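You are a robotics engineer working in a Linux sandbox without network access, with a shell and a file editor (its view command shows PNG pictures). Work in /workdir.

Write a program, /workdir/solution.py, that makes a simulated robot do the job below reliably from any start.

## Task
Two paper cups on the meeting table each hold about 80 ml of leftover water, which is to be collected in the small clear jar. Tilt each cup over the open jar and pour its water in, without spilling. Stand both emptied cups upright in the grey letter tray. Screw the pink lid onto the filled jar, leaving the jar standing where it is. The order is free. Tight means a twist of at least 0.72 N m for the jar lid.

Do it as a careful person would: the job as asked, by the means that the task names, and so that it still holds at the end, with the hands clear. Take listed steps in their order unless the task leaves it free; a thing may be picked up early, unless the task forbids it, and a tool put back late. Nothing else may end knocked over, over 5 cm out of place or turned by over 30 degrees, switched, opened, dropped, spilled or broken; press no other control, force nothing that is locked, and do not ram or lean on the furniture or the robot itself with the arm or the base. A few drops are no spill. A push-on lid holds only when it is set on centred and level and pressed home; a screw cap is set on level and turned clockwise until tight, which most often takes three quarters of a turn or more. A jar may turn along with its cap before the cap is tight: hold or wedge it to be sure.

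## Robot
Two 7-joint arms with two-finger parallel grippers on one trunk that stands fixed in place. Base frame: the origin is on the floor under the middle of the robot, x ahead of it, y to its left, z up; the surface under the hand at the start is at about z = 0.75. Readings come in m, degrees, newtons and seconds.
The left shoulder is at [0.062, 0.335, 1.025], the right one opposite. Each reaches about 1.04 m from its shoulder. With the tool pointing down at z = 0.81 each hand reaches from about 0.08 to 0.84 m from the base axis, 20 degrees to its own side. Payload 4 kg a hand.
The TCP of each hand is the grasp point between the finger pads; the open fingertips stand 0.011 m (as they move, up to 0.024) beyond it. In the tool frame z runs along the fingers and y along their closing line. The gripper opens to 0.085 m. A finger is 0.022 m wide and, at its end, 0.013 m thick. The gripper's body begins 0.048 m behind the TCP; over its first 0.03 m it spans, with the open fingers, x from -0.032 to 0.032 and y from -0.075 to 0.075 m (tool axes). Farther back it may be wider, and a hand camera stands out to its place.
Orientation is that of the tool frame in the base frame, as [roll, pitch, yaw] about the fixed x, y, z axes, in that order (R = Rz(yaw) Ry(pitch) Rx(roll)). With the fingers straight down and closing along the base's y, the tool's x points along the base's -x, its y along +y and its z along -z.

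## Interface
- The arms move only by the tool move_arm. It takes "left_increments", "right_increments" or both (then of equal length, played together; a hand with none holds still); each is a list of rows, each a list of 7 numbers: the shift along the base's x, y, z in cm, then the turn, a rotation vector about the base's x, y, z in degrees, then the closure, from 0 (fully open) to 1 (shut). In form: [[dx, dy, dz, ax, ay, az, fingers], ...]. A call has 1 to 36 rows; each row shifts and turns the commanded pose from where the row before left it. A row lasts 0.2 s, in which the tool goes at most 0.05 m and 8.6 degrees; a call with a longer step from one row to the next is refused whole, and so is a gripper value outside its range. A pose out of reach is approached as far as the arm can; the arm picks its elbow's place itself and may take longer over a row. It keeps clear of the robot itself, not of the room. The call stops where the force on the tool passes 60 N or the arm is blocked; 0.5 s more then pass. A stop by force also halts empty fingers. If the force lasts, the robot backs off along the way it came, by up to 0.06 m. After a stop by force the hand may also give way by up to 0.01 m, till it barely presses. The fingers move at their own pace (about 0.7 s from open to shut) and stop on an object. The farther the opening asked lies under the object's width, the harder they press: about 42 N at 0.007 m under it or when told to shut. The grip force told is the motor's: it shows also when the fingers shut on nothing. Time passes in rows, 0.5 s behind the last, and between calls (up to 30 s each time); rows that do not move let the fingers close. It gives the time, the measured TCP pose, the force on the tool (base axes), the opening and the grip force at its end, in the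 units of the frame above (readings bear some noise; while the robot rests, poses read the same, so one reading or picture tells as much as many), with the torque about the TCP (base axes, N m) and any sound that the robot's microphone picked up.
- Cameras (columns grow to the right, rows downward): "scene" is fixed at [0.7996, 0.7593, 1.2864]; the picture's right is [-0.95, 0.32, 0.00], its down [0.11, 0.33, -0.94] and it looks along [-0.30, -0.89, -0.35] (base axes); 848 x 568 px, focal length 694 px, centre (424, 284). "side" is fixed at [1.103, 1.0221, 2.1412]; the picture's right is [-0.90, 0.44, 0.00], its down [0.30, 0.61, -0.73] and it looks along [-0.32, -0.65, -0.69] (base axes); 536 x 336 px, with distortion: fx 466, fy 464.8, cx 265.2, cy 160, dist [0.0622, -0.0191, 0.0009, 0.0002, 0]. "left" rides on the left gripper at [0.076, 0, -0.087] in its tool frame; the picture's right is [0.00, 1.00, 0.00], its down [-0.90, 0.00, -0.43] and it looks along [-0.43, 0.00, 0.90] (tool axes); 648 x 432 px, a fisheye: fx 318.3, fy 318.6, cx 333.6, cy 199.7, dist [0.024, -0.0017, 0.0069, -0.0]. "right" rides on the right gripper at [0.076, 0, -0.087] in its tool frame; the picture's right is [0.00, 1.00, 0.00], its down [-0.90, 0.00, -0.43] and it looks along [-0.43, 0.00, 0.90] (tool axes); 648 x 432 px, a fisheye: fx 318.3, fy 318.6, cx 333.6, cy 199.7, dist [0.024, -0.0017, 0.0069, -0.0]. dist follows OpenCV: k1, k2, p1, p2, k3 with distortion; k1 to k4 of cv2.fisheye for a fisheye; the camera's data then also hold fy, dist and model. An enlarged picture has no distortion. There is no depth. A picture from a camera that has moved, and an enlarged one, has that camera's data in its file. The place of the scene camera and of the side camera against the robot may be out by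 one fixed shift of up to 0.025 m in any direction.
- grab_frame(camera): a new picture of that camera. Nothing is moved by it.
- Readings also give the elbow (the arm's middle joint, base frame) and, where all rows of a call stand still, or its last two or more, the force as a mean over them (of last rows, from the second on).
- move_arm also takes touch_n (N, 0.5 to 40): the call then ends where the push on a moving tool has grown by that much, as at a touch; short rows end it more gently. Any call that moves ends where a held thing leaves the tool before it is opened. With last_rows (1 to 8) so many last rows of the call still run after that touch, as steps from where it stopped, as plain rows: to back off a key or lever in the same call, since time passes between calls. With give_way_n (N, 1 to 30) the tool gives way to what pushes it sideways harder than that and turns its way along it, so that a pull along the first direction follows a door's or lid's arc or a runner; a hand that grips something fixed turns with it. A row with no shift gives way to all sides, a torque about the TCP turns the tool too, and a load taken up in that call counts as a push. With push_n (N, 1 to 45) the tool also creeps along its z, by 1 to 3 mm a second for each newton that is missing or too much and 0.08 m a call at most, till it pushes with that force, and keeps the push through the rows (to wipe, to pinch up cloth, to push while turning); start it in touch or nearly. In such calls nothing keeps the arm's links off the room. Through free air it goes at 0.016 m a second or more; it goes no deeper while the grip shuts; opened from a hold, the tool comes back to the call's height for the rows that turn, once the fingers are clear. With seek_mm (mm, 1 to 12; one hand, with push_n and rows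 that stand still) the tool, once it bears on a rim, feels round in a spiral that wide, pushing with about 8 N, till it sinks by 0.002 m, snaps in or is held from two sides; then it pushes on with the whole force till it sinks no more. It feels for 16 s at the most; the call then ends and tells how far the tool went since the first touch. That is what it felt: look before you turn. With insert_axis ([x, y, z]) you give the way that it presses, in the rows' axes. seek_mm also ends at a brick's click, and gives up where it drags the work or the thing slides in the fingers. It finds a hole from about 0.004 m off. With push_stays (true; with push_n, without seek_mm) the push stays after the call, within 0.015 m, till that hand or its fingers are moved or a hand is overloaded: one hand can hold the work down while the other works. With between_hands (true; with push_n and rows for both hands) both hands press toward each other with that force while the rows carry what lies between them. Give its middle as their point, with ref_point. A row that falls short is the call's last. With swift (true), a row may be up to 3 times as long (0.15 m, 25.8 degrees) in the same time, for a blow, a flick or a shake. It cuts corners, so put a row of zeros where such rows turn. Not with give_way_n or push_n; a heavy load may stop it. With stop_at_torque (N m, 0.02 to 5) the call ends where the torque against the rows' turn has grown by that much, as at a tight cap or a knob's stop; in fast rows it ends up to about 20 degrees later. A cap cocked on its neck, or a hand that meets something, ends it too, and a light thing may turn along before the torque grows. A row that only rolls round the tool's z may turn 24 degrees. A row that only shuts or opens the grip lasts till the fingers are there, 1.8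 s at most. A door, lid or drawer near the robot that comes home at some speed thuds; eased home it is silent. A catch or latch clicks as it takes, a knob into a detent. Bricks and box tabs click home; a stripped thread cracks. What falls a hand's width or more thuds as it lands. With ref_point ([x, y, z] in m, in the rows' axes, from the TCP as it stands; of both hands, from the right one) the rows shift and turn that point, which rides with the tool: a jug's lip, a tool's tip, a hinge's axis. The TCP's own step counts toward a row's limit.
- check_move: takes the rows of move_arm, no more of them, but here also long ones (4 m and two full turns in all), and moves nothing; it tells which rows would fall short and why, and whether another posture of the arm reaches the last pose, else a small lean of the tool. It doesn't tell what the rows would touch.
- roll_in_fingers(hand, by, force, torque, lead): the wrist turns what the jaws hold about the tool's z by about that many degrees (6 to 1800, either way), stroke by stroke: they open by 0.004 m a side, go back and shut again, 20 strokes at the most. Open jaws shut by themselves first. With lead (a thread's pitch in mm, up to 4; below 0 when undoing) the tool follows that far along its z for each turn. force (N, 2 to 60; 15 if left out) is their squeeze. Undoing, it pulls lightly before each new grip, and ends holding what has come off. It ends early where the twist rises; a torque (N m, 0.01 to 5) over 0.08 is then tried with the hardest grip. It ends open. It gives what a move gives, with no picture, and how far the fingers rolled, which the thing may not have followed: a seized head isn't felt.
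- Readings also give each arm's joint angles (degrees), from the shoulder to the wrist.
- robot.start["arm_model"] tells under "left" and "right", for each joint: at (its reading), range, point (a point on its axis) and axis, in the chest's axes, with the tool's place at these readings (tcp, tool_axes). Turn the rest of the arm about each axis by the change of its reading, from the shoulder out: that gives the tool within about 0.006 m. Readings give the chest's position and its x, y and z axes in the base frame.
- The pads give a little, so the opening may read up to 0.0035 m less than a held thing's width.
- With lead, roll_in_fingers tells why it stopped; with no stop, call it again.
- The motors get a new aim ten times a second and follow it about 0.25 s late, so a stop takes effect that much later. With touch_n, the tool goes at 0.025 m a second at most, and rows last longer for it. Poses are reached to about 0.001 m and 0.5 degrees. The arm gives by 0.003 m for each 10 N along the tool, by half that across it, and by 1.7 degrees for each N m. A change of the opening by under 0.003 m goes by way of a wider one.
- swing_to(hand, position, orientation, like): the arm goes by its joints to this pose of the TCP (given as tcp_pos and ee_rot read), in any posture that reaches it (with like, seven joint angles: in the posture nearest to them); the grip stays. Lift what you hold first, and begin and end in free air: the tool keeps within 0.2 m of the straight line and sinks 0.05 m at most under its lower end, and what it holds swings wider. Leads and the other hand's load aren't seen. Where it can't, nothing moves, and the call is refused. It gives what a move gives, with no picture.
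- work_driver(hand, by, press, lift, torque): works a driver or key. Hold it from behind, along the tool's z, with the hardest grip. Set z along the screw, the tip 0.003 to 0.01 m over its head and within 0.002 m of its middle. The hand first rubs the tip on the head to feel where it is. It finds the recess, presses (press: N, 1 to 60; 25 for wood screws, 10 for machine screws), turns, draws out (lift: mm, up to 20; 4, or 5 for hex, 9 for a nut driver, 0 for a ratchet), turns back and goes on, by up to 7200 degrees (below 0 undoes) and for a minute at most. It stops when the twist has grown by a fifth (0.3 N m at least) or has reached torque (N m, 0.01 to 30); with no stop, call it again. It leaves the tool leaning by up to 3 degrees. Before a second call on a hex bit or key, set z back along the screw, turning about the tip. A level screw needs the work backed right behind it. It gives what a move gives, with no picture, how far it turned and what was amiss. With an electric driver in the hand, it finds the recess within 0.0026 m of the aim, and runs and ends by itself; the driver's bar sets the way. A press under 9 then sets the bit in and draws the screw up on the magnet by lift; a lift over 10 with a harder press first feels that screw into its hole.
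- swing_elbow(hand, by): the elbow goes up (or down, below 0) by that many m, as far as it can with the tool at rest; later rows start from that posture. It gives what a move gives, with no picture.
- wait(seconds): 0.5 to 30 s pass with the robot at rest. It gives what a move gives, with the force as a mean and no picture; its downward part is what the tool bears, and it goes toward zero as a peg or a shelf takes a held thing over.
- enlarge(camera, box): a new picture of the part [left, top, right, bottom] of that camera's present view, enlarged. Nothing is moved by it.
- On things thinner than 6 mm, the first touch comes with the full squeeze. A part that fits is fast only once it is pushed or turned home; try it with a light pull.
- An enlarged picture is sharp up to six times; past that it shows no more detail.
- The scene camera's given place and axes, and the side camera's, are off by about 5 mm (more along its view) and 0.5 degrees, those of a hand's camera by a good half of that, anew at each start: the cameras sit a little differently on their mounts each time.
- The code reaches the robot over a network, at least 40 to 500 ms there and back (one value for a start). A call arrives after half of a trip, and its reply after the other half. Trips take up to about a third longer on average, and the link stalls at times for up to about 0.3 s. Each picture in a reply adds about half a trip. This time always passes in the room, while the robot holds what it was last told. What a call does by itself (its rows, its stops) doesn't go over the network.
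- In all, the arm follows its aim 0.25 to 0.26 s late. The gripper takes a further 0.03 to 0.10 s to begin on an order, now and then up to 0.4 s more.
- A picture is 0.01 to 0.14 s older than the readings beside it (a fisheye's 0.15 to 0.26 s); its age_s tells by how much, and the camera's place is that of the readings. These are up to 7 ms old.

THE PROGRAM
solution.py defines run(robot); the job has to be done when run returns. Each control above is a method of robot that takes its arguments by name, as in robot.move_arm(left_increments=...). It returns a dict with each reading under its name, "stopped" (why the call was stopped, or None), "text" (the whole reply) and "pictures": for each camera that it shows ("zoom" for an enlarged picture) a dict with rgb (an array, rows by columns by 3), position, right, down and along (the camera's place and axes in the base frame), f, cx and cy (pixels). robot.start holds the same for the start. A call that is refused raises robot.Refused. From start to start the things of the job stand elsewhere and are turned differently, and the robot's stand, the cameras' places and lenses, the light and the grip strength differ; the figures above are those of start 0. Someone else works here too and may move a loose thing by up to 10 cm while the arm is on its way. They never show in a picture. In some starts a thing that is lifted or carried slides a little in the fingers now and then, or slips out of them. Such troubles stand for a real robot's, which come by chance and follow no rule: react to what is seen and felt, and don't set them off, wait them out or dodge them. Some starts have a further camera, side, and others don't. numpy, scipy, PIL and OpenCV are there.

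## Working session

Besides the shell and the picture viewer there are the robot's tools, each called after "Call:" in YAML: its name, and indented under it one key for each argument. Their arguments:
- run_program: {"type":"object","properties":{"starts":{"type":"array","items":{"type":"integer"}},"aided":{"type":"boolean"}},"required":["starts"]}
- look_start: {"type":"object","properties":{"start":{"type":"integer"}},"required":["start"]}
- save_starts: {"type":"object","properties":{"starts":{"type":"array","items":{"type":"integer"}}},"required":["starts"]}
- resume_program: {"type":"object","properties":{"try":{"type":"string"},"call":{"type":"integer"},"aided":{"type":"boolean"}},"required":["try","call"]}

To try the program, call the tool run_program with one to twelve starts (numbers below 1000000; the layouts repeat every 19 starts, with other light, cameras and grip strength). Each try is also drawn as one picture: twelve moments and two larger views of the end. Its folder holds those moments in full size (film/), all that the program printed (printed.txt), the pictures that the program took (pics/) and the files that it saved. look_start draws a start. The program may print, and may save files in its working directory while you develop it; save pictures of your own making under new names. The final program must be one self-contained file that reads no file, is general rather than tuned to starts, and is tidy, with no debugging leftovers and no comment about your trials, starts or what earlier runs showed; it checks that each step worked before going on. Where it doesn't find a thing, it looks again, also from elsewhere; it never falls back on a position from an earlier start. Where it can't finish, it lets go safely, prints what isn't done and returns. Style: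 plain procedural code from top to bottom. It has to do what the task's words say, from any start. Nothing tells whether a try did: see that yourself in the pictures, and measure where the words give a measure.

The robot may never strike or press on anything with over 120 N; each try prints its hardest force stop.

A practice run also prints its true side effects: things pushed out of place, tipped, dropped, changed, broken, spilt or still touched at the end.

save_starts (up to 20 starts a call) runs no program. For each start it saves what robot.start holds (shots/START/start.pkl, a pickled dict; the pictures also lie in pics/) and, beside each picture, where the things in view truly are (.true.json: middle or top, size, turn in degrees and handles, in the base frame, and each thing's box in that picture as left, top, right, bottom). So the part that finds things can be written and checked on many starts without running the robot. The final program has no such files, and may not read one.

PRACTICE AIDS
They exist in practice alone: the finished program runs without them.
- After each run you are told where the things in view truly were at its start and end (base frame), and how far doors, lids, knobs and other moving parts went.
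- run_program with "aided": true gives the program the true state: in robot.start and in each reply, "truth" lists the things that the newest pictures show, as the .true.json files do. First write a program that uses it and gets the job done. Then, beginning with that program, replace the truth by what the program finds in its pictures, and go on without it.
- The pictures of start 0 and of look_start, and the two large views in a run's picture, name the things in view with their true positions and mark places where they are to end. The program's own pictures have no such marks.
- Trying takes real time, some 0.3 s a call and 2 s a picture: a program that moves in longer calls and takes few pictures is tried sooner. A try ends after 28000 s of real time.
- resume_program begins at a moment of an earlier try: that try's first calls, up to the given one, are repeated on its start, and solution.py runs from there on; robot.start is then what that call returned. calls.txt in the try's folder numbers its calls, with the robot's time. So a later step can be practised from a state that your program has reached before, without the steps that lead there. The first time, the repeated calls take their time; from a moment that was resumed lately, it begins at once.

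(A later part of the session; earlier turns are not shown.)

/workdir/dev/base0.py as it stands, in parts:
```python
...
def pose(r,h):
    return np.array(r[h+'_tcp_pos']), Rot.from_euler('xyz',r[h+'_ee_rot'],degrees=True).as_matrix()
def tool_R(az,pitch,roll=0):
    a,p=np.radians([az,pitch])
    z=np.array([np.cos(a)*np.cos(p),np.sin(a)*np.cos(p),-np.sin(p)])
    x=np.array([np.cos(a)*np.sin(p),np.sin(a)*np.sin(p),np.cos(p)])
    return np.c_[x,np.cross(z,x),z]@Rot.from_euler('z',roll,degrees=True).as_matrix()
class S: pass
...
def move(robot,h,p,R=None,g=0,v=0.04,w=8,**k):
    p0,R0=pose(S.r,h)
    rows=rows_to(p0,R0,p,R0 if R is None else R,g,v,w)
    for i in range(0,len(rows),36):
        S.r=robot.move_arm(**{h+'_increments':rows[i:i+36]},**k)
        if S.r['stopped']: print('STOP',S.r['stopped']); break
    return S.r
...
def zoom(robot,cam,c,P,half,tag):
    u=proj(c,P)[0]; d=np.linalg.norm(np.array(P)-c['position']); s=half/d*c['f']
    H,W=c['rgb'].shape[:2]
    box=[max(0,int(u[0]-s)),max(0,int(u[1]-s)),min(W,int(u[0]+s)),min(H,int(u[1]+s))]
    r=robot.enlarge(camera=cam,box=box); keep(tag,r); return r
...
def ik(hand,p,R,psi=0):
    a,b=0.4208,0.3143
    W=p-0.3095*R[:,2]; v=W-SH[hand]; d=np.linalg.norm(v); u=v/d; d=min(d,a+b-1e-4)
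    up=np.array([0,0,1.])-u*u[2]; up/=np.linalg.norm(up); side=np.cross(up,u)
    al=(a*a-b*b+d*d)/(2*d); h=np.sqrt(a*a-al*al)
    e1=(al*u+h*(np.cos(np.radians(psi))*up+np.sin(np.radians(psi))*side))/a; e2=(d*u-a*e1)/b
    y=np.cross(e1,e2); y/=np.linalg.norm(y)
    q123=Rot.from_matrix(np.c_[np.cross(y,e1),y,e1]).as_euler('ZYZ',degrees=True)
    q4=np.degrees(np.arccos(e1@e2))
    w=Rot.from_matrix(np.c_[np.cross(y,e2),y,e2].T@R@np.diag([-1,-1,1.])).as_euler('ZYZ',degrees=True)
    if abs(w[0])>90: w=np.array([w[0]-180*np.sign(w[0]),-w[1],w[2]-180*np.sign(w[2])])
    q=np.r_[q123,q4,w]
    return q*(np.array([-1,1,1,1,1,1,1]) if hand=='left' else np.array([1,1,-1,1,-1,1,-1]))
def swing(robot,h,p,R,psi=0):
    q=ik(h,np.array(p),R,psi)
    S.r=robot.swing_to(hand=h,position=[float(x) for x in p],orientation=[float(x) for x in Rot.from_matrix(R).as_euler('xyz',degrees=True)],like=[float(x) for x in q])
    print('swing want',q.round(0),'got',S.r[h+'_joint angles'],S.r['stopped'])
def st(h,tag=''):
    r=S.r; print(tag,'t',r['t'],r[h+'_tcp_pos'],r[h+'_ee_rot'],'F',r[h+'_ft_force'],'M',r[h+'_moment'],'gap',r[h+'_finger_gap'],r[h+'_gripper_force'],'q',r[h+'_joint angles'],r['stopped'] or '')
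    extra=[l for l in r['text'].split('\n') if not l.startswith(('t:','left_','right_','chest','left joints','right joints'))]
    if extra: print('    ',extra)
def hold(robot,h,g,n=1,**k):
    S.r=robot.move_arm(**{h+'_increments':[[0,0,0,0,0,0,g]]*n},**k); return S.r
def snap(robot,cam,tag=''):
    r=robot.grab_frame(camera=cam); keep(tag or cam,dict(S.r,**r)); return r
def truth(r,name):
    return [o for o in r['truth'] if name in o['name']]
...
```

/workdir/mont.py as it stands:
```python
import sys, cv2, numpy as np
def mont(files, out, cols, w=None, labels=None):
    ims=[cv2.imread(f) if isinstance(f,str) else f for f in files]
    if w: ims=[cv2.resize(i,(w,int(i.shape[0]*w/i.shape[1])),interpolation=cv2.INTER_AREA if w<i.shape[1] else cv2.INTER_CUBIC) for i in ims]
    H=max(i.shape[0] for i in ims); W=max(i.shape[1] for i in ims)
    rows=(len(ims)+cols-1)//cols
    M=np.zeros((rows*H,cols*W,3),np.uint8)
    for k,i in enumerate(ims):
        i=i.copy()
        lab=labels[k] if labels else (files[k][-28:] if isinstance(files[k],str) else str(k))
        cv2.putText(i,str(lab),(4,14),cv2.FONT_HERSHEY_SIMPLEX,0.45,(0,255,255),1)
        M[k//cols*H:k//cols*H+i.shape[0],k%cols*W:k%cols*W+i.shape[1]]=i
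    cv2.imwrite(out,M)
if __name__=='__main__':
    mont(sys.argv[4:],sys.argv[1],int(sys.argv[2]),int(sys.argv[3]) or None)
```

Call:
run_program:
  starts: [9]
  aided: true

```text
start 9: the program ran to its end; ended at 126 s after 57 calls; force stops 0; side effects: none; picture: runs/003_start9/film.png
truly, at the start (base frame, m): paper cup middle [0.625, 0.376, 0.806], turned -168.0 degrees; plastic jar middle [0.67, 0.054, 0.796], turned -9.0 degrees; letter tray top [0.987, -0.087, 0.754], turned -78.0 degrees; paper cup middle [0.657, -0.313, 0.806], turned -122.0 degrees; jar lid middle [0.57, -0.1, 0.757], turned -90.0 degrees
truly, at the end (base frame, m): paper cup middle [0.625, 0.376, 0.806], turned -168.0 degrees; plastic jar middle [0.67, 0.054, 0.796], turned -9.0 degrees; letter tray top [0.987, -0.087, 0.754], turned -78.0 degrees; paper cup middle [0.654, -0.314, 0.806], turned -120.0 degrees; jar lid middle [0.57, -0.1, 0.757], turned -90.0 degrees
truly, parts that move: cable box lid turns from 0 (shut) to 105 (open) degrees: -0 at the start, -0 to -0 on the way, -0 at the end
 2.0 q [56.3, 51.2, 39.9, 105.3, 15.9, -36.6, 76.2] 
   F [0.5, -0.1, 0.5]
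[{'name': 'paper cup', 'centre': [0.625, 0.376, 0.806], 'size': [0.09, 0.088, 0.112], 'yaw': -168.0, 'tilt': 0, 'foot_top_z': [0.75, 0.862]}, {'name': 'plastic jar', 'centre': [0.67, 0.054, 0.796], 'size': [0.072, 0.072, 0.093], 'yaw': -9.0, 'tilt': 0, 'foot_top_z': [0.75, 0.843]}, {'name': 'letter tray', 'top': [0.987, -0.087, 0.754], 'size': [0.24, 0.33], 'yaw': -78.0}, {'name': 'paper cup', 'centre': [0.715, 0.027, 0.915], 'size': [0.09, 0.088, 0.112], 'yaw': 176.0, 'tilt': 101, 'foot_top_z': [0.856, 0.975]}, {'name': 'jar lid', 'centre': [0.57, -0.1, 0.757], 'size': [0.061, 0.061, 0.015], 'yaw': -90.0, 'tilt': 0, 'foot_top_z': [0.75, 0.765]}, {'name': 'letter tray', 'centre': [0.987, -0.087, 0.783], 'size': [0.255, 0.345, 0.065], 'yaw': -78.0, 'tilt': 0, 'foot_top_z': [0.75, 0.815]}, {'name': 'cable box lid', 'centre': [1.056, -0.05, 0.748], 'handles': [[1.028, -0.05, 0.748]], 'moves': 'turns', 'axis': [0.0, 1.0, 0.0], 'pivot': [1.097, -0.05, 0.748], 'now': -0.0, 'shut_open': [0.0, 105.0]}]
back t 104.3 [0.7063, -0.0123, 0.8876] [125.1, -42.5, 89.7] F [-1.2, -0.3, 0.1] M [-0.01, 0.0, 0.01] gap 0.0734 1.7 q [33.9, 48.2, 10.7, 108.5, 2.9, -41.1, 31.7] 
back t 106.7 [0.6482, -0.3149, 0.9529] [179.8, -64.7, 10.5] F [0.3, 0.0, -1.0] M [-0.02, -0.02, 0.02] gap 0.0729 1.7 q [-6.6, 31.3, 0.0, 130.9, 20.7, -47.8, -6.8] 
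wait t 110.8 [0.6485, -0.315, 0.9527] [179.6, -64.8, 10.5] F [0.5, 0.6, 0.4] M [-0.02, 0.02, 0.0] gap 0.0729 2.3 q [-6.4, 31.4, 0.1, 130.9, 20.3, -48.0, -6.6] 
STOP stopped in row 3 (right hand): the held thing left the tool; the commanded pose is now the measured one
STOP stopped in row 12 (right hand): the force on the tool changed by as much as was asked; the commanded pose now lies on the row's line, as far along as the tool got
down t 123.2 [0.6489, -0.3147, 0.8105] [179.7, -64.8, 10.5] F [1.1, 0.6, 0.4] M [0.02, -0.02, 0.01] gap 0.0729 1.5 q [-4.8, 56.9, 2.1, 130.0, 16.0, -71.9, 0.4] stopped in row 12 (right hand): the force on the tool changed by as much as was asked; the commanded pose now lies on the row's line, as far along as the tool got
     ["stopped in row 12 (right hand): the force on the tool changed by as much as was asked; the commanded pose now lies on the row's line, as far along as the tool got"]
off t 125.4 [0.58, -0.3275, 0.8437] [179.7, -65.3, 10.4] F [0.4, 0.0, 0.1] M [0.0, -0.03, 0.0] gap 0.0852 0.2 q [-8.6, 53.7, 3.4, 143.3, 20.2, -82.1, 3.6]
```

```bash
cd /workdir; grep -v "^\[{" runs/003_start9/printed.txt | cut -c1-260 | head -40; grep -o "'name': 'paper cup', 'centre': \[0.[67][0-9]*, -\?0.[0-3][0-9]*, 0.[89][0-9]*\][^}]*" runs/003_start9/printed.txt | grep -v 0.376; ls runs/003_start9/pics | grep png | tr '\n' ' '
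```

```text
swing want [129.  10. 180.  94. -11.  67.  22.] got [110.0, 9.6, 169.6, 94.1, -16.9, 69.6, 31.8] None
swing want [ -9.  26.   0. 143.  22. -55.  -4.] got [-12.1, 26.8, -1.4, 142.4, 23.1, -55.0, -4.0] None
pre t 19.6 [0.5788, -0.3252, 0.8414] [179.9, -65.0, 10.1] F [-0.7, 0.6, -0.2] M [0.0, 0.0, -0.02] gap 0.0853 0.1 q [-10.0, 53.9, 0.7, 143.3, 19.0, -81.4, 5.5] 
at t 23.8 [0.6517, -0.314, 0.8102] [-179.9, -64.9, 10.0] F [-0.7, 0.1, 0.2] M [0.04, -0.03, -0.01] gap 0.0853 0.1 q [-6.9, 57.0, -0.9, 129.4, 15.4, -70.9, 2.7] 
grip t 25.8 [0.6517, -0.3147, 0.8111] [-180.0, -64.9, 10.0] F [-0.2, -0.5, 0.4] M [-0.04, -0.02, -0.01] gap 0.0735 3.0 q [-6.9, 56.9, -0.9, 129.5, 15.4, -70.9, 2.7] 
wait t 29.5 [0.6517, -0.3147, 0.8109] [-180.0, -64.9, 10.0] F [0.4, -0.5, 1.3] M [-0.04, -0.02, 0.02] gap 0.0725 2.1 q [-6.9, 56.9, -0.9, 129.5, 15.4, -70.9, 2.7] 
lift t 32.0 [0.6483, -0.3148, 0.9354] [-180.0, -64.9, 10.0] F [-0.2, 0.3, -1.0] M [0.03, 0.0, 0.0] gap 0.0725 1.7 q [-8.5, 34.5, -2.8, 131.5, 18.0, -51.0, -3.0] 
wait t 36.1 [0.6484, -0.3148, 0.9351] [-180.0, -64.9, 10.0] F [-0.2, 0.0, -1.1] M [-0.01, -0.01, -0.02] gap 0.0725 2.0 q [-8.5, 34.6, -2.8, 131.5, 18.0, -51.1, -3.0] 
carried t 40.2 [0.714, -0.0228, 0.9307] [179.7, -64.9, 25.0] F [0.0, -0.2, -0.8] M [-0.03, 0.07, 0.0] gap 0.0725 1.9 q [21.6, 42.9, -5.4, 107.2, -4.2, -35.0, 6.5] 
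45 t 44.6 [0.7128, -0.0216, 0.8846] [123.6, -40.0, 92.0] F [-0.1, 0.2, -0.7] M [0.01, 0.01, 0.0] gap 0.0725 1.8 q [32.5, 48.7, 10.8, 108.1, 4.8, -41.5, 33.8] 
62 t 47.2 [0.7122, -0.0086, 0.8716] [118.0, -25.0, 102.7] F [-0.1, -0.6, -0.1] M [-0.03, 0.03, -0.02] gap 0.0725 2.5 q [38.3, 51.3, 17.4, 107.1, 6.0, -42.3, 44.7] 
roll 70 tilt 63 t 51.8 [0.7133, -0.0065, 0.8779] [116.5, -18.3, 105.8] F [-0.7, -1.0, -0.5] M [-0.01, 0.02, -0.01] gap 0.0725 2.7 q [41.0, 51.1, 20.6, 106.9, 6.1, -41.3, 49.5] 
   F [-0.4, 0.6, -1.0]
roll 78 tilt 70 t 59.2 [0.7143, -0.0025, 0.8884] [115.1, -10.8, 110.5] F [-1.0, 0.4, -1.1] M [0.05, 0.01, 0.02] gap 0.0725 2.0 q [42.7, 50.6, 23.5, 106.7, 8.9, -41.1, 54.3] 
   F [0.1, -0.6, -0.8]
roll 86 tilt 76 t 66.6 [0.7143, 0.0011, 0.8948] [115.3, -3.5, 113.1] F [-0.4, -0.1, -0.9] M [-0.01, -0.03, -0.01] gap 0.0734 1.5 q [45.5, 50.1, 26.7, 106.1, 9.7, -38.6, 59.0] 
   F [0.0, 0.5, -1.2]
roll 94 tilt 83 t 74.0 [0.7127, 0.0074, 0.9021] [115.0, 3.2, 116.5] F [0.6, -0.3, -0.1] M [0.02, 0.0, 0.0] gap 0.0734 2.2 q [48.6, 50.4, 30.7, 106.0, 11.5, -38.6, 62.2] 
   F [-0.4, -0.5, -0.5]
roll 102 tilt 90 t 81.4 [0.7128, 0.0133, 0.9065] [115.7, 11.3, 120.3] F [0.4, 0.0, 0.0] M [-0.03, 0.04, -0.02] gap 0.0734 1.8 q [51.4, 50.7, 34.0, 105.3, 13.1, -37.2, 67.3] 
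   F [0.3, 0.2, -0.2]
roll 110 tilt 96 t 88.8 [0.7101, 0.0178, 0.9156] [116.2, 18.2, 123.6] F [-0.1, 0.3, 0.1] M [0.02, 0.01, 0.02] gap 0.0734 2.6 q [53.9, 50.7, 37.2, 105.5, 14.2, -37.0, 71.8] 
   F [-0.9, -0.8, 0.0]
roll 118 tilt 102 t 96.2 [0.7065, 0.026, 0.9183] [117.7, 25.0, 127.8] F [-0.2, -0.3, 1.4] M [-0.02, -0.02, -0.01] gap 0.0734 2.0 q [56.3, 51.2, 39.9, 105.3, 15.9, -36.6, 76.2] 
   F [0.5, -0.1, 0.5]
back t 104.3 [0.7063, -0.0123, 0.8876] [125.1, -42.5, 89.7] F [-1.2, -0.3, 0.1] M [-0.01, 0.0, 0.01] gap 0.0734 1.7 q [33.9, 48.2, 10.7, 108.5, 2.9, -41.1, 31.7] 
back t 106.7 [0.6482, -0.3149, 0.9529] [179.8, -64.7, 10.5] F [0.3, 0.0, -1.0] M [-0.02, -0.02, 0.02] gap 0.0729 1.7 q [-6.6, 31.3, 0.0, 130.9, 20.7, -47.8, -6.8] 
wait t 110.8 [0.6485, -0.315, 0.9527] [179.6, -64.8, 10.5] F [0.5, 0.6, 0.4] M [-0.02, 0.02, 0.0] gap 0.0729 2.3 q [-6.4, 31.4, 0.1, 130.9, 20.3, -48.0, -6.6] 
STOP stopped in row 3 (right hand): the held thing left the tool; the commanded pose is now the measured one
STOP stopped in row 12 (right hand): the force on the tool changed by as much as was asked; the commanded pose now lies on the row's line, as far along as the tool got
down t 123.2 [0.6489, -0.3147, 0.8105] [179.7, -64.8, 10.5] F [1.1, 0.6, 0.4] M [0.02, -0.02, 0.01] gap 0.0729 1.5 q [-4.8, 56.9, 2.1, 130.0, 16.0, -71.9, 0.4] stopped in row 12 (right hand): the force on the tool changed by as much as was asked; the commanded
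     ["stopped in row 12 (right hand): the force on the tool changed by as much as was asked; the commanded pose now lies on the row's line, as far along as the tool got"]
off t 125.4 [0.58, -0.3275, 0.8437] [179.7, -65.3, 10.4] F [0.4, 0.0, 0.1] M [0.0, -0.03, 0.0] gap 0.0852 0.2 q [-8.6, 53.7, 3.4, 143.3, 20.2, -82.1, 3.6] 
'name': 'paper cup', 'centre': [0.654, -0.314, 0.931], 'size': [0.09, 0.088, 0.112], 'yaw': -122.0, 'tilt': 0, 'foot_top_z': [0.874, 0.987]
'name': 'paper cup', 'centre': [0.72, -0.008, 0.867], 'size': [0.09, 0.088, 0.112], 'yaw': -91.0, 'tilt': 54, 'foot_top_z': [0.786, 0.948]
'name': 'paper cup', 'centre': [0.715, 0.027, 0.915], 'size': [0.09, 0.088, 0.112], 'yaw': 176.0, 'tilt': 101, 'foot_top_z': [0.856, 0.975]
000_left.png 000_right.png 000_scene.png 000_side.png 005_right.png 007_right.png 010_right.png 011_zoom.png 016_right.png 020_right.png 024_right.png 025_zoom.png 028_right.png 029_zoom.png 033_right.png 034_zoom.png 038_right.png 039_zoom.png 043_right.png 044_zoom.png 048_right.png 049_zoom.png 053_right.png 054_zoom.png 058_right.png 059_zoom.png 064_right.png 073_right.png 
```

View /workdir/runs/003_start9/film.png

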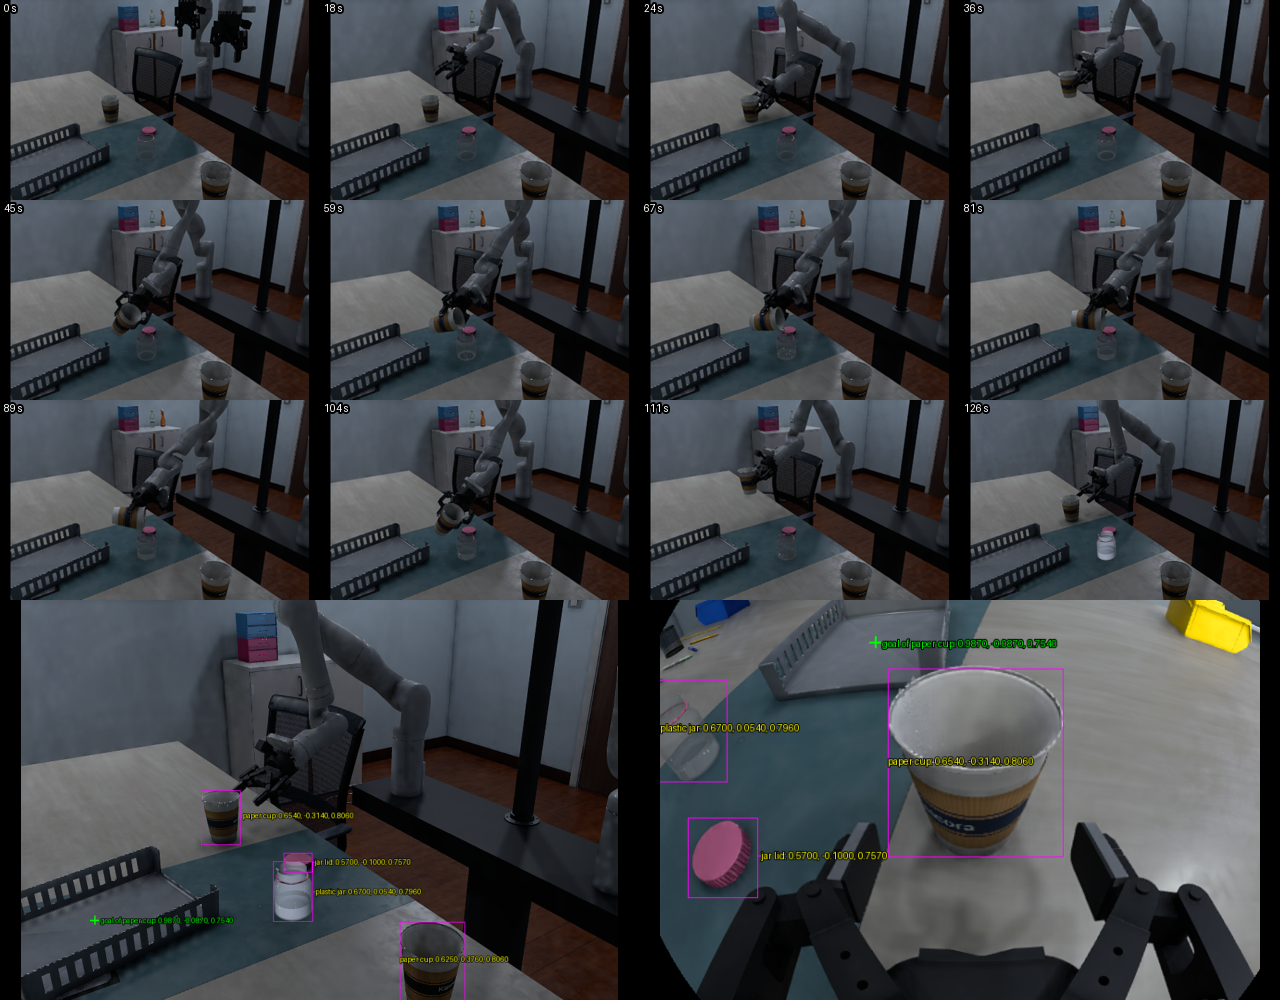

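```bash
cd /workdir; python3 -c "
import cv2
from mont import mont
P='runs/003_start9/pics/'
f=['010_right','016_right','024_right','038_right','043_right','058_right','025_zoom','044_zoom','059_zoom']
mont([cv2.convertScaleAbs(cv2.imread(P+x+'.png'),alpha=2.0 if 'zoom' in x else 1.2) for x in f],'v/a.png',3,640,f)"
```

```text
(no output)
```

View /workdir/v/a.png

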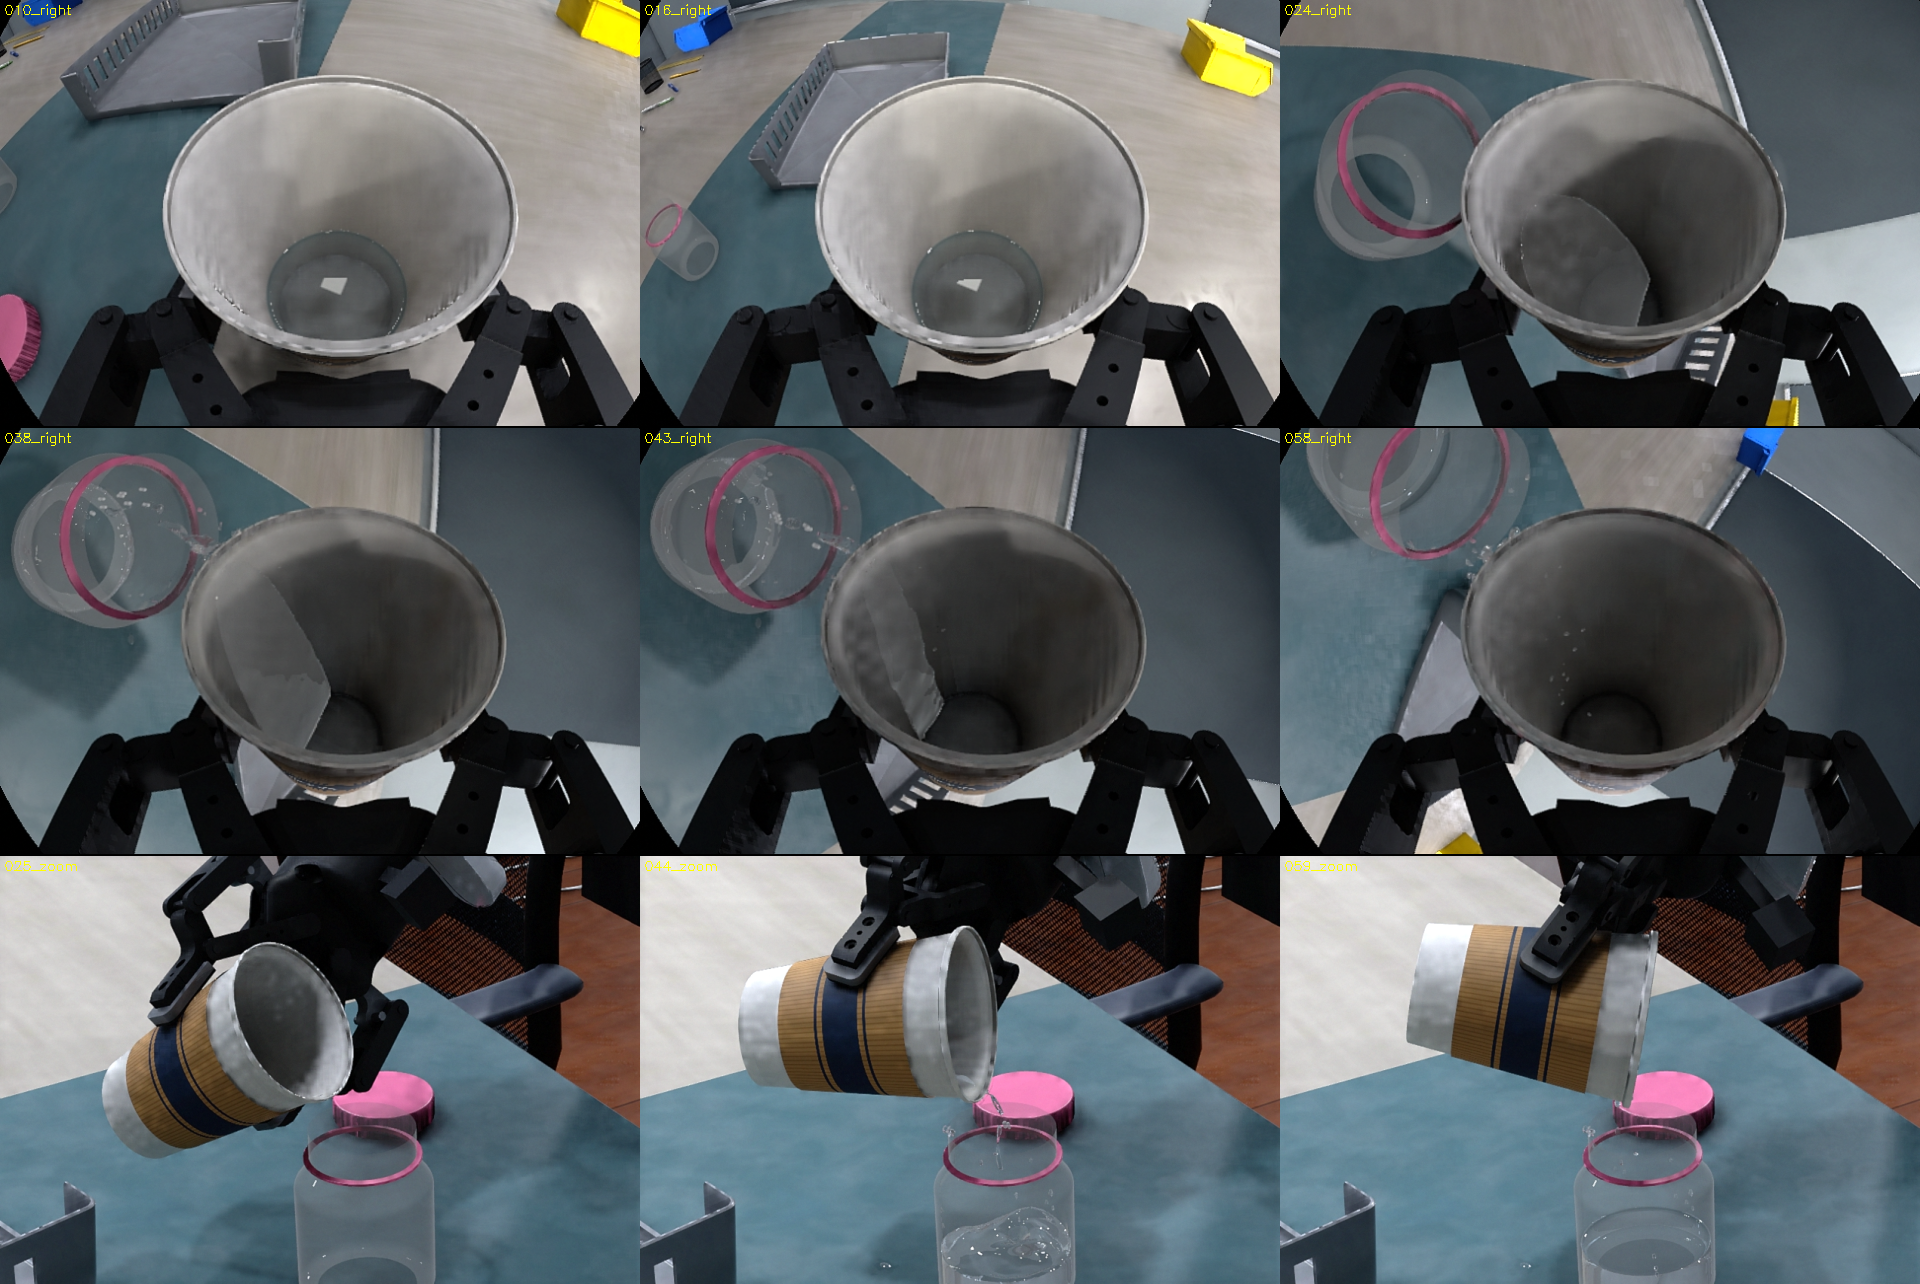

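```bash
cd /workdir; python3 -c "
import cv2
from mont import mont
P='runs/003_start9/pics/'
f=['029_zoom','034_zoom','039_zoom','044_zoom','049_zoom','054_zoom']
mont([cv2.convertScaleAbs(cv2.imread(P+x+'.png')[230:,200:680],alpha=2.0) for x in f],'v/a.png',3,640,f)"
```

```text
(no output)
```

View /workdir/v/a.png

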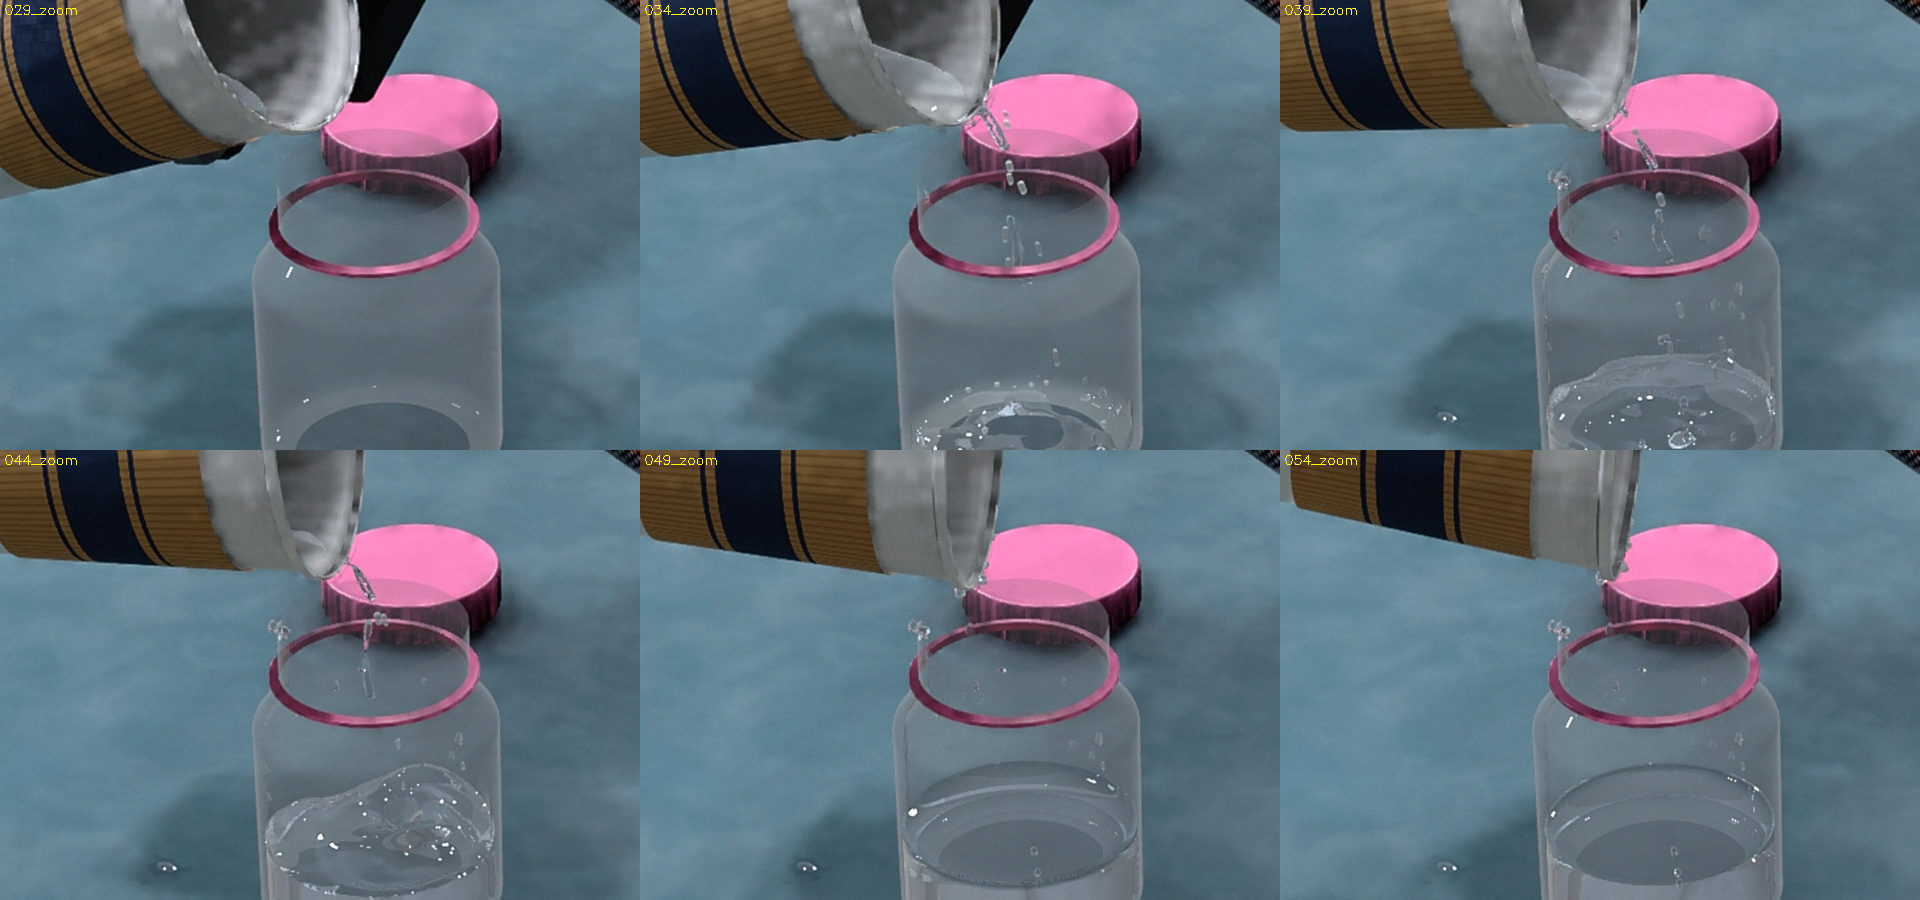

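```bash
cd /workdir; tail -4 runs/003_start9/calls.txt; cat dev/base0.py > solution.py; cat >> solution.py <<'E'
def run(robot):
    S.r=robot.start; sc=robot.grab_frame(camera='scene')['pictures']['scene']
    S.r=robot.wait(seconds=0.5)
    h='right'; Z=np.array([0,0,1.])
    cup=np.array([0.654,-0.314,0]); jar=np.array([0.67,0.054,0.75]); lid=np.array([0.57,-0.1,0.75])
    az=10; R=tool_R(az,25); f=np.array([np.cos(np.radians(az)),np.sin(np.radians(az)),0])
    G=np.array([cup[0],cup[1],0.75+0.062])-0.008*f
    move(robot,h,G,R,v=0.01)
    for w in (0.071,0.0675,0.064,0.060):
        hold(robot,h,1-w/0.085); S.r=robot.wait(seconds=1); st(h,'grip %.4f'%w); zoom(robot,'scene',sc,G,0.08,'z')
    snap(robot,h)
    hold(robot,h,0); move(robot,h,G-0.07*f+0.03*Z,R); move(robot,h,G-0.03*f+0.25*Z,R); 
    h='left'; R=tool_R(0,90)
    swing(robot,h,lid+0.3*Z,R); snap(robot,h)
    move(robot,h,lid+0.10*Z,R); snap(robot,h)
    move(robot,h,lid+0.03*Z,R,0.1); move(robot,h,lid+0.0*Z,R,0.1,v=0.002,touch_n=3); st(h,'table')
    p,_=pose(S.r,h); move(robot,h,np.r_[lid[:2],0.75+0.020],R,0.1); st(h,'at')
    hold(robot,h,1); st(h,'grip'); snap(robot,h); zoom(robot,'scene',sc,lid+0.02*Z,0.06,'z')
    move(robot,h,lid+0.22*Z,R,1); st(h,'lift'); r=snap(robot,h); print(truth(r,'lid'))
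    move(robot,h,jar+[0,0.15,0.25],tool_R(32+45,90),1); st(h,'wait')
    h='right'; az=32; R=tool_R(az,10); f=np.array([np.cos(np.radians(az)),np.sin(np.radians(az)),0])
    G=jar+0.04*Z-0.008*f
    swing(robot,h,G-0.08*f+0.2*Z,R)
    move(robot,h,G-0.08*f+0.03*Z,R); st(h,'pre'); snap(robot,h)
    move(robot,h,G-0.05*f,R); move(robot,h,G,R,touch_n=3); st(h,'at'); snap(robot,h)
    hold(robot,h,1-0.066/0.085); st(h,'grip'); r=snap(robot,h); print(truth(r,'jar'))
    h='left'
    move(robot,h,jar+[0,0,0.16],tool_R(32+45,90),1); st(h,'above'); snap(robot,h); snap(robot,'right'); 
    for a in (0,45,90,135,180):
        print(a,robot.check_move(left_increments=[[0,0,0,0,0,-a,1],[0,0,-6,0,0,0,1]])['text'])
    move(robot,h,jar+[0,0,0.125],tool_R(32+45,90),1); st(h,'above'); snap(robot,h); snap(robot,'right'); zoom(robot,'scene',sc,jar+0.09*Z,0.12,'z')
    move(robot,h,jar+[0,0,0.09],tool_R(32+45,90),1,v=0.001,touch_n=4); st(h,'touch'); r=snap(robot,h); print(truth(r,'jar')); snap(robot,'right'); zoom(robot,'scene',sc,jar+0.09*Z,0.06,'z')
E
```

```text
54 123.2 s move_arm
55 124.3 s move_arm
56 125.4 s move_arm
57 125.6 s grab_frame
```

Call:
resume_program:
  try: "003_start9"
  call: 57
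  aided: true

```text
start 9: the program crashed; ended at 141 s after 20 calls; force stops 0; side effects: none; picture: runs/004_start9/film.png
truly, at the start (base frame, m): paper cup middle [0.625, 0.376, 0.806], turned -168.0 degrees; plastic jar middle [0.67, 0.054, 0.796], turned -9.0 degrees; letter tray top [0.987, -0.087, 0.754], turned -78.0 degrees; paper cup middle [0.657, -0.313, 0.806], turned -122.0 degrees; jar lid middle [0.57, -0.1, 0.757], turned -90.0 degrees
truly, at the end (base frame, m): paper cup middle [0.625, 0.376, 0.806], turned -168.0 degrees; plastic jar middle [0.67, 0.054, 0.796], turned -9.0 degrees; letter tray top [0.987, -0.087, 0.754], turned -78.0 degrees; paper cup middle [0.664, -0.313, 0.806], turned -120.0 degrees; jar lid middle [0.57, -0.1, 0.757], turned -90.0 degrees
truly, parts that move: cable box lid turns from 0 (shut) to 105 (open) degrees: -0 at the start, -0 to -0 on the way, -0 at the end
grip 0.0710 t 123.4 [0.6462, -0.3157, 0.8112] [-179.1, -64.8, 9.4] F [-0.5, -0.3, 1.8] M [-0.01, 0.0, -0.02] gap 0.0719 2.3 q [-5.4, 56.8, 2.1, 130.4, 16.9, -72.1, 0.0] 
grip 0.0675 t 127.6 [0.6447, -0.316, 0.8111] [-179.0, -65.0, 9.4] F [-1.9, -0.5, 2.4] M [0.0, -0.04, -0.04] gap 0.0693 5.3 q [-5.5, 57.1, 2.1, 130.6, 17.0, -72.9, 0.2] 
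grip 0.0640 t 132.0 [0.6448, -0.3157, 0.8105] [-179.7, -65.0, 10.1] F [-0.5, 0.4, 3.3] M [0.0, -0.03, -0.02] gap 0.0653 6.0 q [-5.3, 57.2, 2.1, 130.6, 16.8, -73.0, 0.5] 
grip 0.0600 t 135.7 [0.6447, -0.3158, 0.8107] [-179.8, -65.3, 10.2] F [0.0, 0.7, 3.2] M [0.02, -0.09, -0.02] gap 0.0625 9.1 q [-5.4, 57.4, 2.1, 130.7, 16.8, -73.5, 0.6] 
Traceback (most recent call last):
  File "solution.py", line 82, in run
    swing(robot,h,lid+0.3*Z,R); snap(robot,h)
    ~~~~~^^^^^^^^^^^^^^^^^^^^^
  File "solution.py", line 52, in swing
    S.r=robot.swing_to(hand=h,position=[float(x) for x in p],orientation=[float(x) for x in Rot.from_matrix(R).as_euler('xyz',degrees=True)],like=[float(x) for x in q])
        ~~~~~~~~~~~~~~^^^^^^^^^^^^^^^^^^^^^^^^^^^^^^^^^^^^^^^^^^^^^^^^^^^^^^^^^^^^^^^^^^^^^^^^^^^^^^^^^^^^^^^^^^^^^^^^^^^^^^^^^^^^^^^^^^^^^^^^^^^^^^^^^^^^^^^^^^^^^^^^^^
Refused: it found no way there; nothing moved
```

```bash
cd /workdir; python3 -c "
import cv2,glob
from mont import mont
f=sorted(glob.glob('runs/004_start9/pics/*.png'));print(f)
f=[x for x in f if 'zoom' in x or 'right' in x][-5:]
mont([cv2.convertScaleAbs(cv2.imread(x),alpha=2.0 if 'zoom' in x else 1.2) for x in f],'v/a.png',3,560)"
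```

```text
['runs/004_start9/pics/074_right.png', 'runs/004_start9/pics/075_scene.png', 'runs/004_start9/pics/081_zoom.png', 'runs/004_start9/pics/084_zoom.png', 'runs/004_start9/pics/088_zoom.png', 'runs/004_start9/pics/091_zoom.png', 'runs/004_start9/pics/092_right.png']
```

View /workdir/v/a.png

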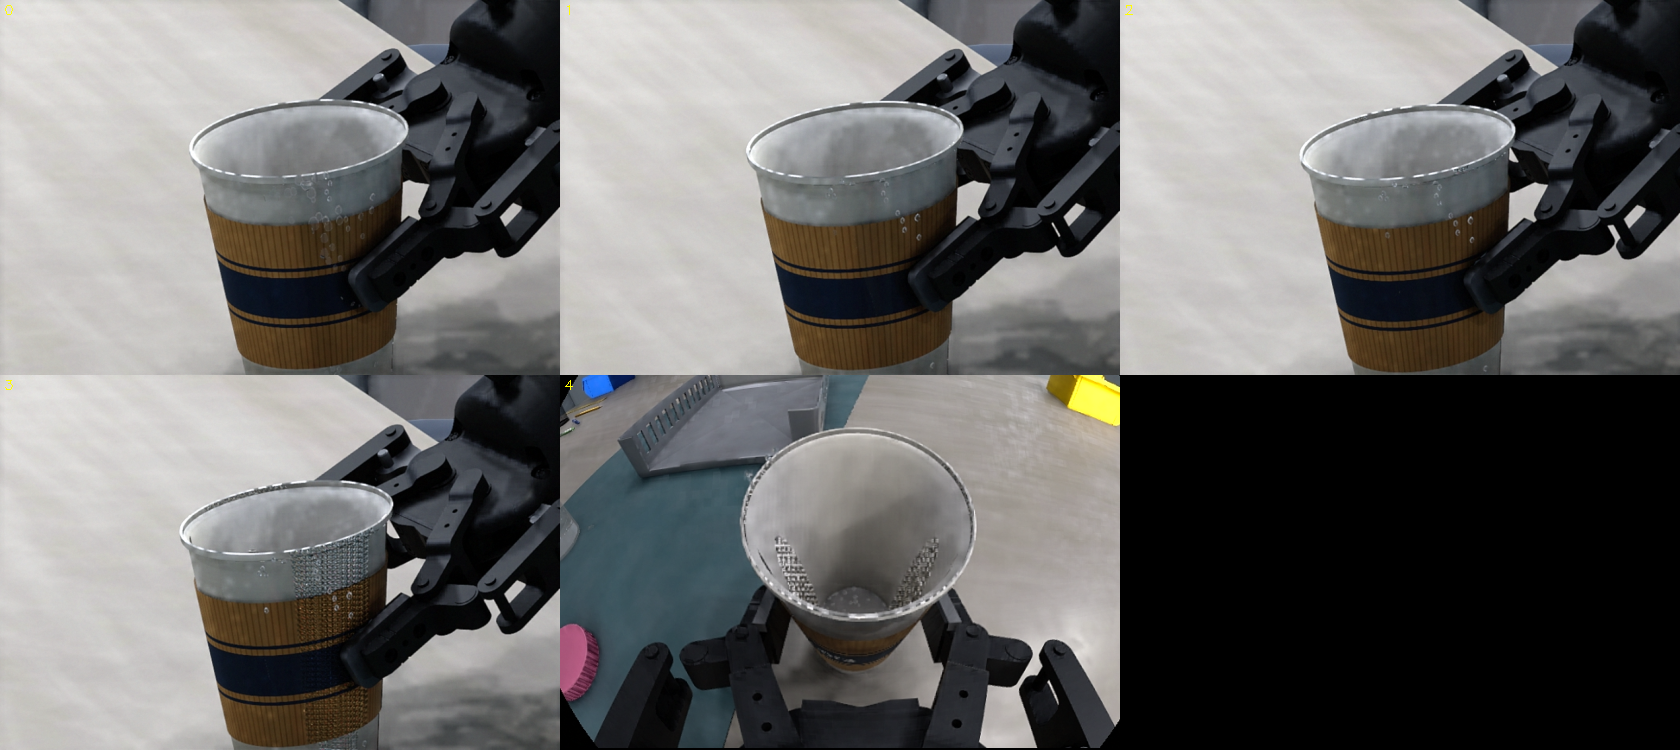

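```bash
cd /workdir; python3 - <<'E'
s=open('dev/base0.py').read()
s=s.replace("    q4=np.degrees","    if abs(q123[2])>90: q123=np.array([q123[0]-180*np.sign(q123[0]),-q123[1],q123[2]-180*np.sign(q123[2])])\n    q4=np.degrees")
open('dev/base0.py','w').write(s)
s=open('solution.py').read()
s=s[s.index('def run'):]
a=s.index("    move(robot,h,G,R,v=0.01)"); b=s.index("    h='left'; R=tool_R(0,90)")
s=s[:a]+"    move(robot,h,[0.6,-0.45,1.1],R)\n"+s[b:]
s=s.replace("swing(robot,h,lid+0.3*Z,R); snap(robot,h)","move(robot,h,lid+0.3*Z,R); st(h); snap(robot,h)")
open('solution.py','w').write(open('dev/base0.py').read()+s)
E
```

```text
(no output)
```

Call:
resume_program:
  try: "003_start9"
  call: 57
  aided: true

```text
start 9: the program ran to its end; ended at 168 s after 40 calls; force stops 0; side effects: clip jar is still touched; clip jar/cap is still touched; picture: runs/005_start9/film.png
truly, at the start (base frame, m): paper cup middle [0.625, 0.376, 0.806], turned -168.0 degrees; plastic jar middle [0.67, 0.054, 0.796], turned -9.0 degrees; letter tray top [0.987, -0.087, 0.754], turned -78.0 degrees; paper cup middle [0.657, -0.313, 0.806], turned -122.0 degrees; jar lid middle [0.57, -0.1, 0.757], turned -90.0 degrees
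truly, at the end (base frame, m): paper cup middle [0.625, 0.376, 0.806], turned -168.0 degrees; plastic jar middle [0.67, 0.054, 0.796], turned -9.0 degrees; letter tray top [0.987, -0.087, 0.754], turned -78.0 degrees; paper cup middle [0.655, -0.312, 0.806], turned -120.0 degrees; jar lid middle [0.672, 0.055, 0.851], turned -25.0 degrees; letter tray middle [0.987, -0.087, 0.783], turned -78.0 degrees; cable box lid middle [1.056, -0.05, 0.748], turned to -0.0 degrees (shut 0.0, open 105.0)
truly, parts that move: cable box lid turns from 0 (shut) to 105 (open) degrees: -0 at the start, -0 to -0 on the way, -0 at the end
 0.015], 'yaw': -102.0, 'tilt': 0, 'foot_top_z': [0.95, 0.966]}]
wait t 143.4 [0.6713, 0.2032, 0.9965] [-179.9, 0.3, 76.6] F [-0.5, -1.1, -1.4] M [0.08, -0.04, -0.02] gap 0.0605 32.0 q [33.0, 60.2, 81.6, 44.7, -63.1, 105.5, -63.5] 
swing want [ 33.  39.   0. 129.  -1. -68.   0.] got [31.0, 39.2, -1.6, 129.4, -0.6, -68.6, 0.8] None
pre t 150.8 [0.5946, 0.0086, 0.8201] [178.1, -79.9, 34.2] F [0.3, -0.4, -0.4] M [0.02, -0.02, -0.02] gap 0.0853 0.1 q [32.0, 68.0, -0.2, 123.4, 0.1, -91.3, 0.5] 
at t 155.0 [0.6633, 0.0489, 0.7914] [179.6, -80.0, 32.3] F [0.1, -0.5, -0.2] M [0.0, 0.03, 0.0] gap 0.0853 0.1 q [31.9, 71.3, -0.3, 107.0, -0.2, -78.3, 0.4] 
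grip t 157.0 [0.6631, 0.049, 0.7918] [179.3, -79.9, 32.6] F [-0.6, 0.1, -0.3] M [-0.05, -0.05, -0.02] gap 0.0704 16.7 q [31.9, 71.3, -0.3, 107.1, -0.2, -78.3, 0.4] 
[{'name': 'plastic jar', 'centre': [0.67, 0.054, 0.797], 'size': [0.072, 0.072, 0.093], 'yaw': -9.0, 'tilt': 0, 'foot_top_z': [0.75, 0.843]}, {'name': 'jar lid', 'centre': [0.672, 0.205, 0.984], 'size': [0.061, 0.061, 0.015], 'yaw': -25.0, 'tilt': 0, 'foot_top_z': [0.977, 0.992]}]
above t 159.2 [0.6679, 0.0526, 0.9124] [179.9, 0.0, 76.9] F [0.4, 0.7, -0.6] M [-0.04, -0.02, -0.01] gap 0.0605 32.1 q [42.4, 68.0, 77.5, 39.6, -66.5, 99.2, -80.2] 
0 every row is in reach
45 every row is in reach
90 every row is in reach
135 every row is in reach
180 every row is in reach
above t 162.1 [0.6703, 0.0553, 0.8743] [-179.7, -0.1, 77.4] F [0.9, -0.5, 0.0] M [0.04, 0.03, 0.0] gap 0.0605 32.3 q [43.2, 71.1, 78.6, 42.7, -68.8, 96.6, -78.6] 
STOP stopped in row 15 (left hand): the force on the tool changed by as much as was asked; the commanded pose now lies on the row's line, as far along as the tool got
touch t 167.1 [0.6718, 0.0551, 0.8631] [-179.7, 0.0, 77.0] F [-0.5, -0.5, 0.1] M [-0.03, 0.0, -0.02] gap 0.0605 32.5 q [43.2, 71.8, 77.8, 43.3, -68.7, 95.4, -77.9] stopped in row 15 (left hand): the force on the tool changed by as much as was asked; the commanded pose now lies on the row's line, as far along as the tool got
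     ["stopped in row 15 (left hand): the force on the tool changed by as much as was asked; the commanded pose now lies on the row's line, as far along as the tool got"]
[{'name': 'plastic jar', 'centre': [0.67, 0.054, 0.796], 'size': [0.072, 0.072, 0.093], 'yaw': -9.0, 'tilt': 0, 'foot_top_z': [0.75, 0.843]}, {'name': 'jar lid', 'centre': [0.672, 0.055, 0.851], 'size': [0.061, 0.061, 0.015], 'yaw': -25.0, 'tilt': 0, 'foot_top_z': [0.843, 0.858]}]
```

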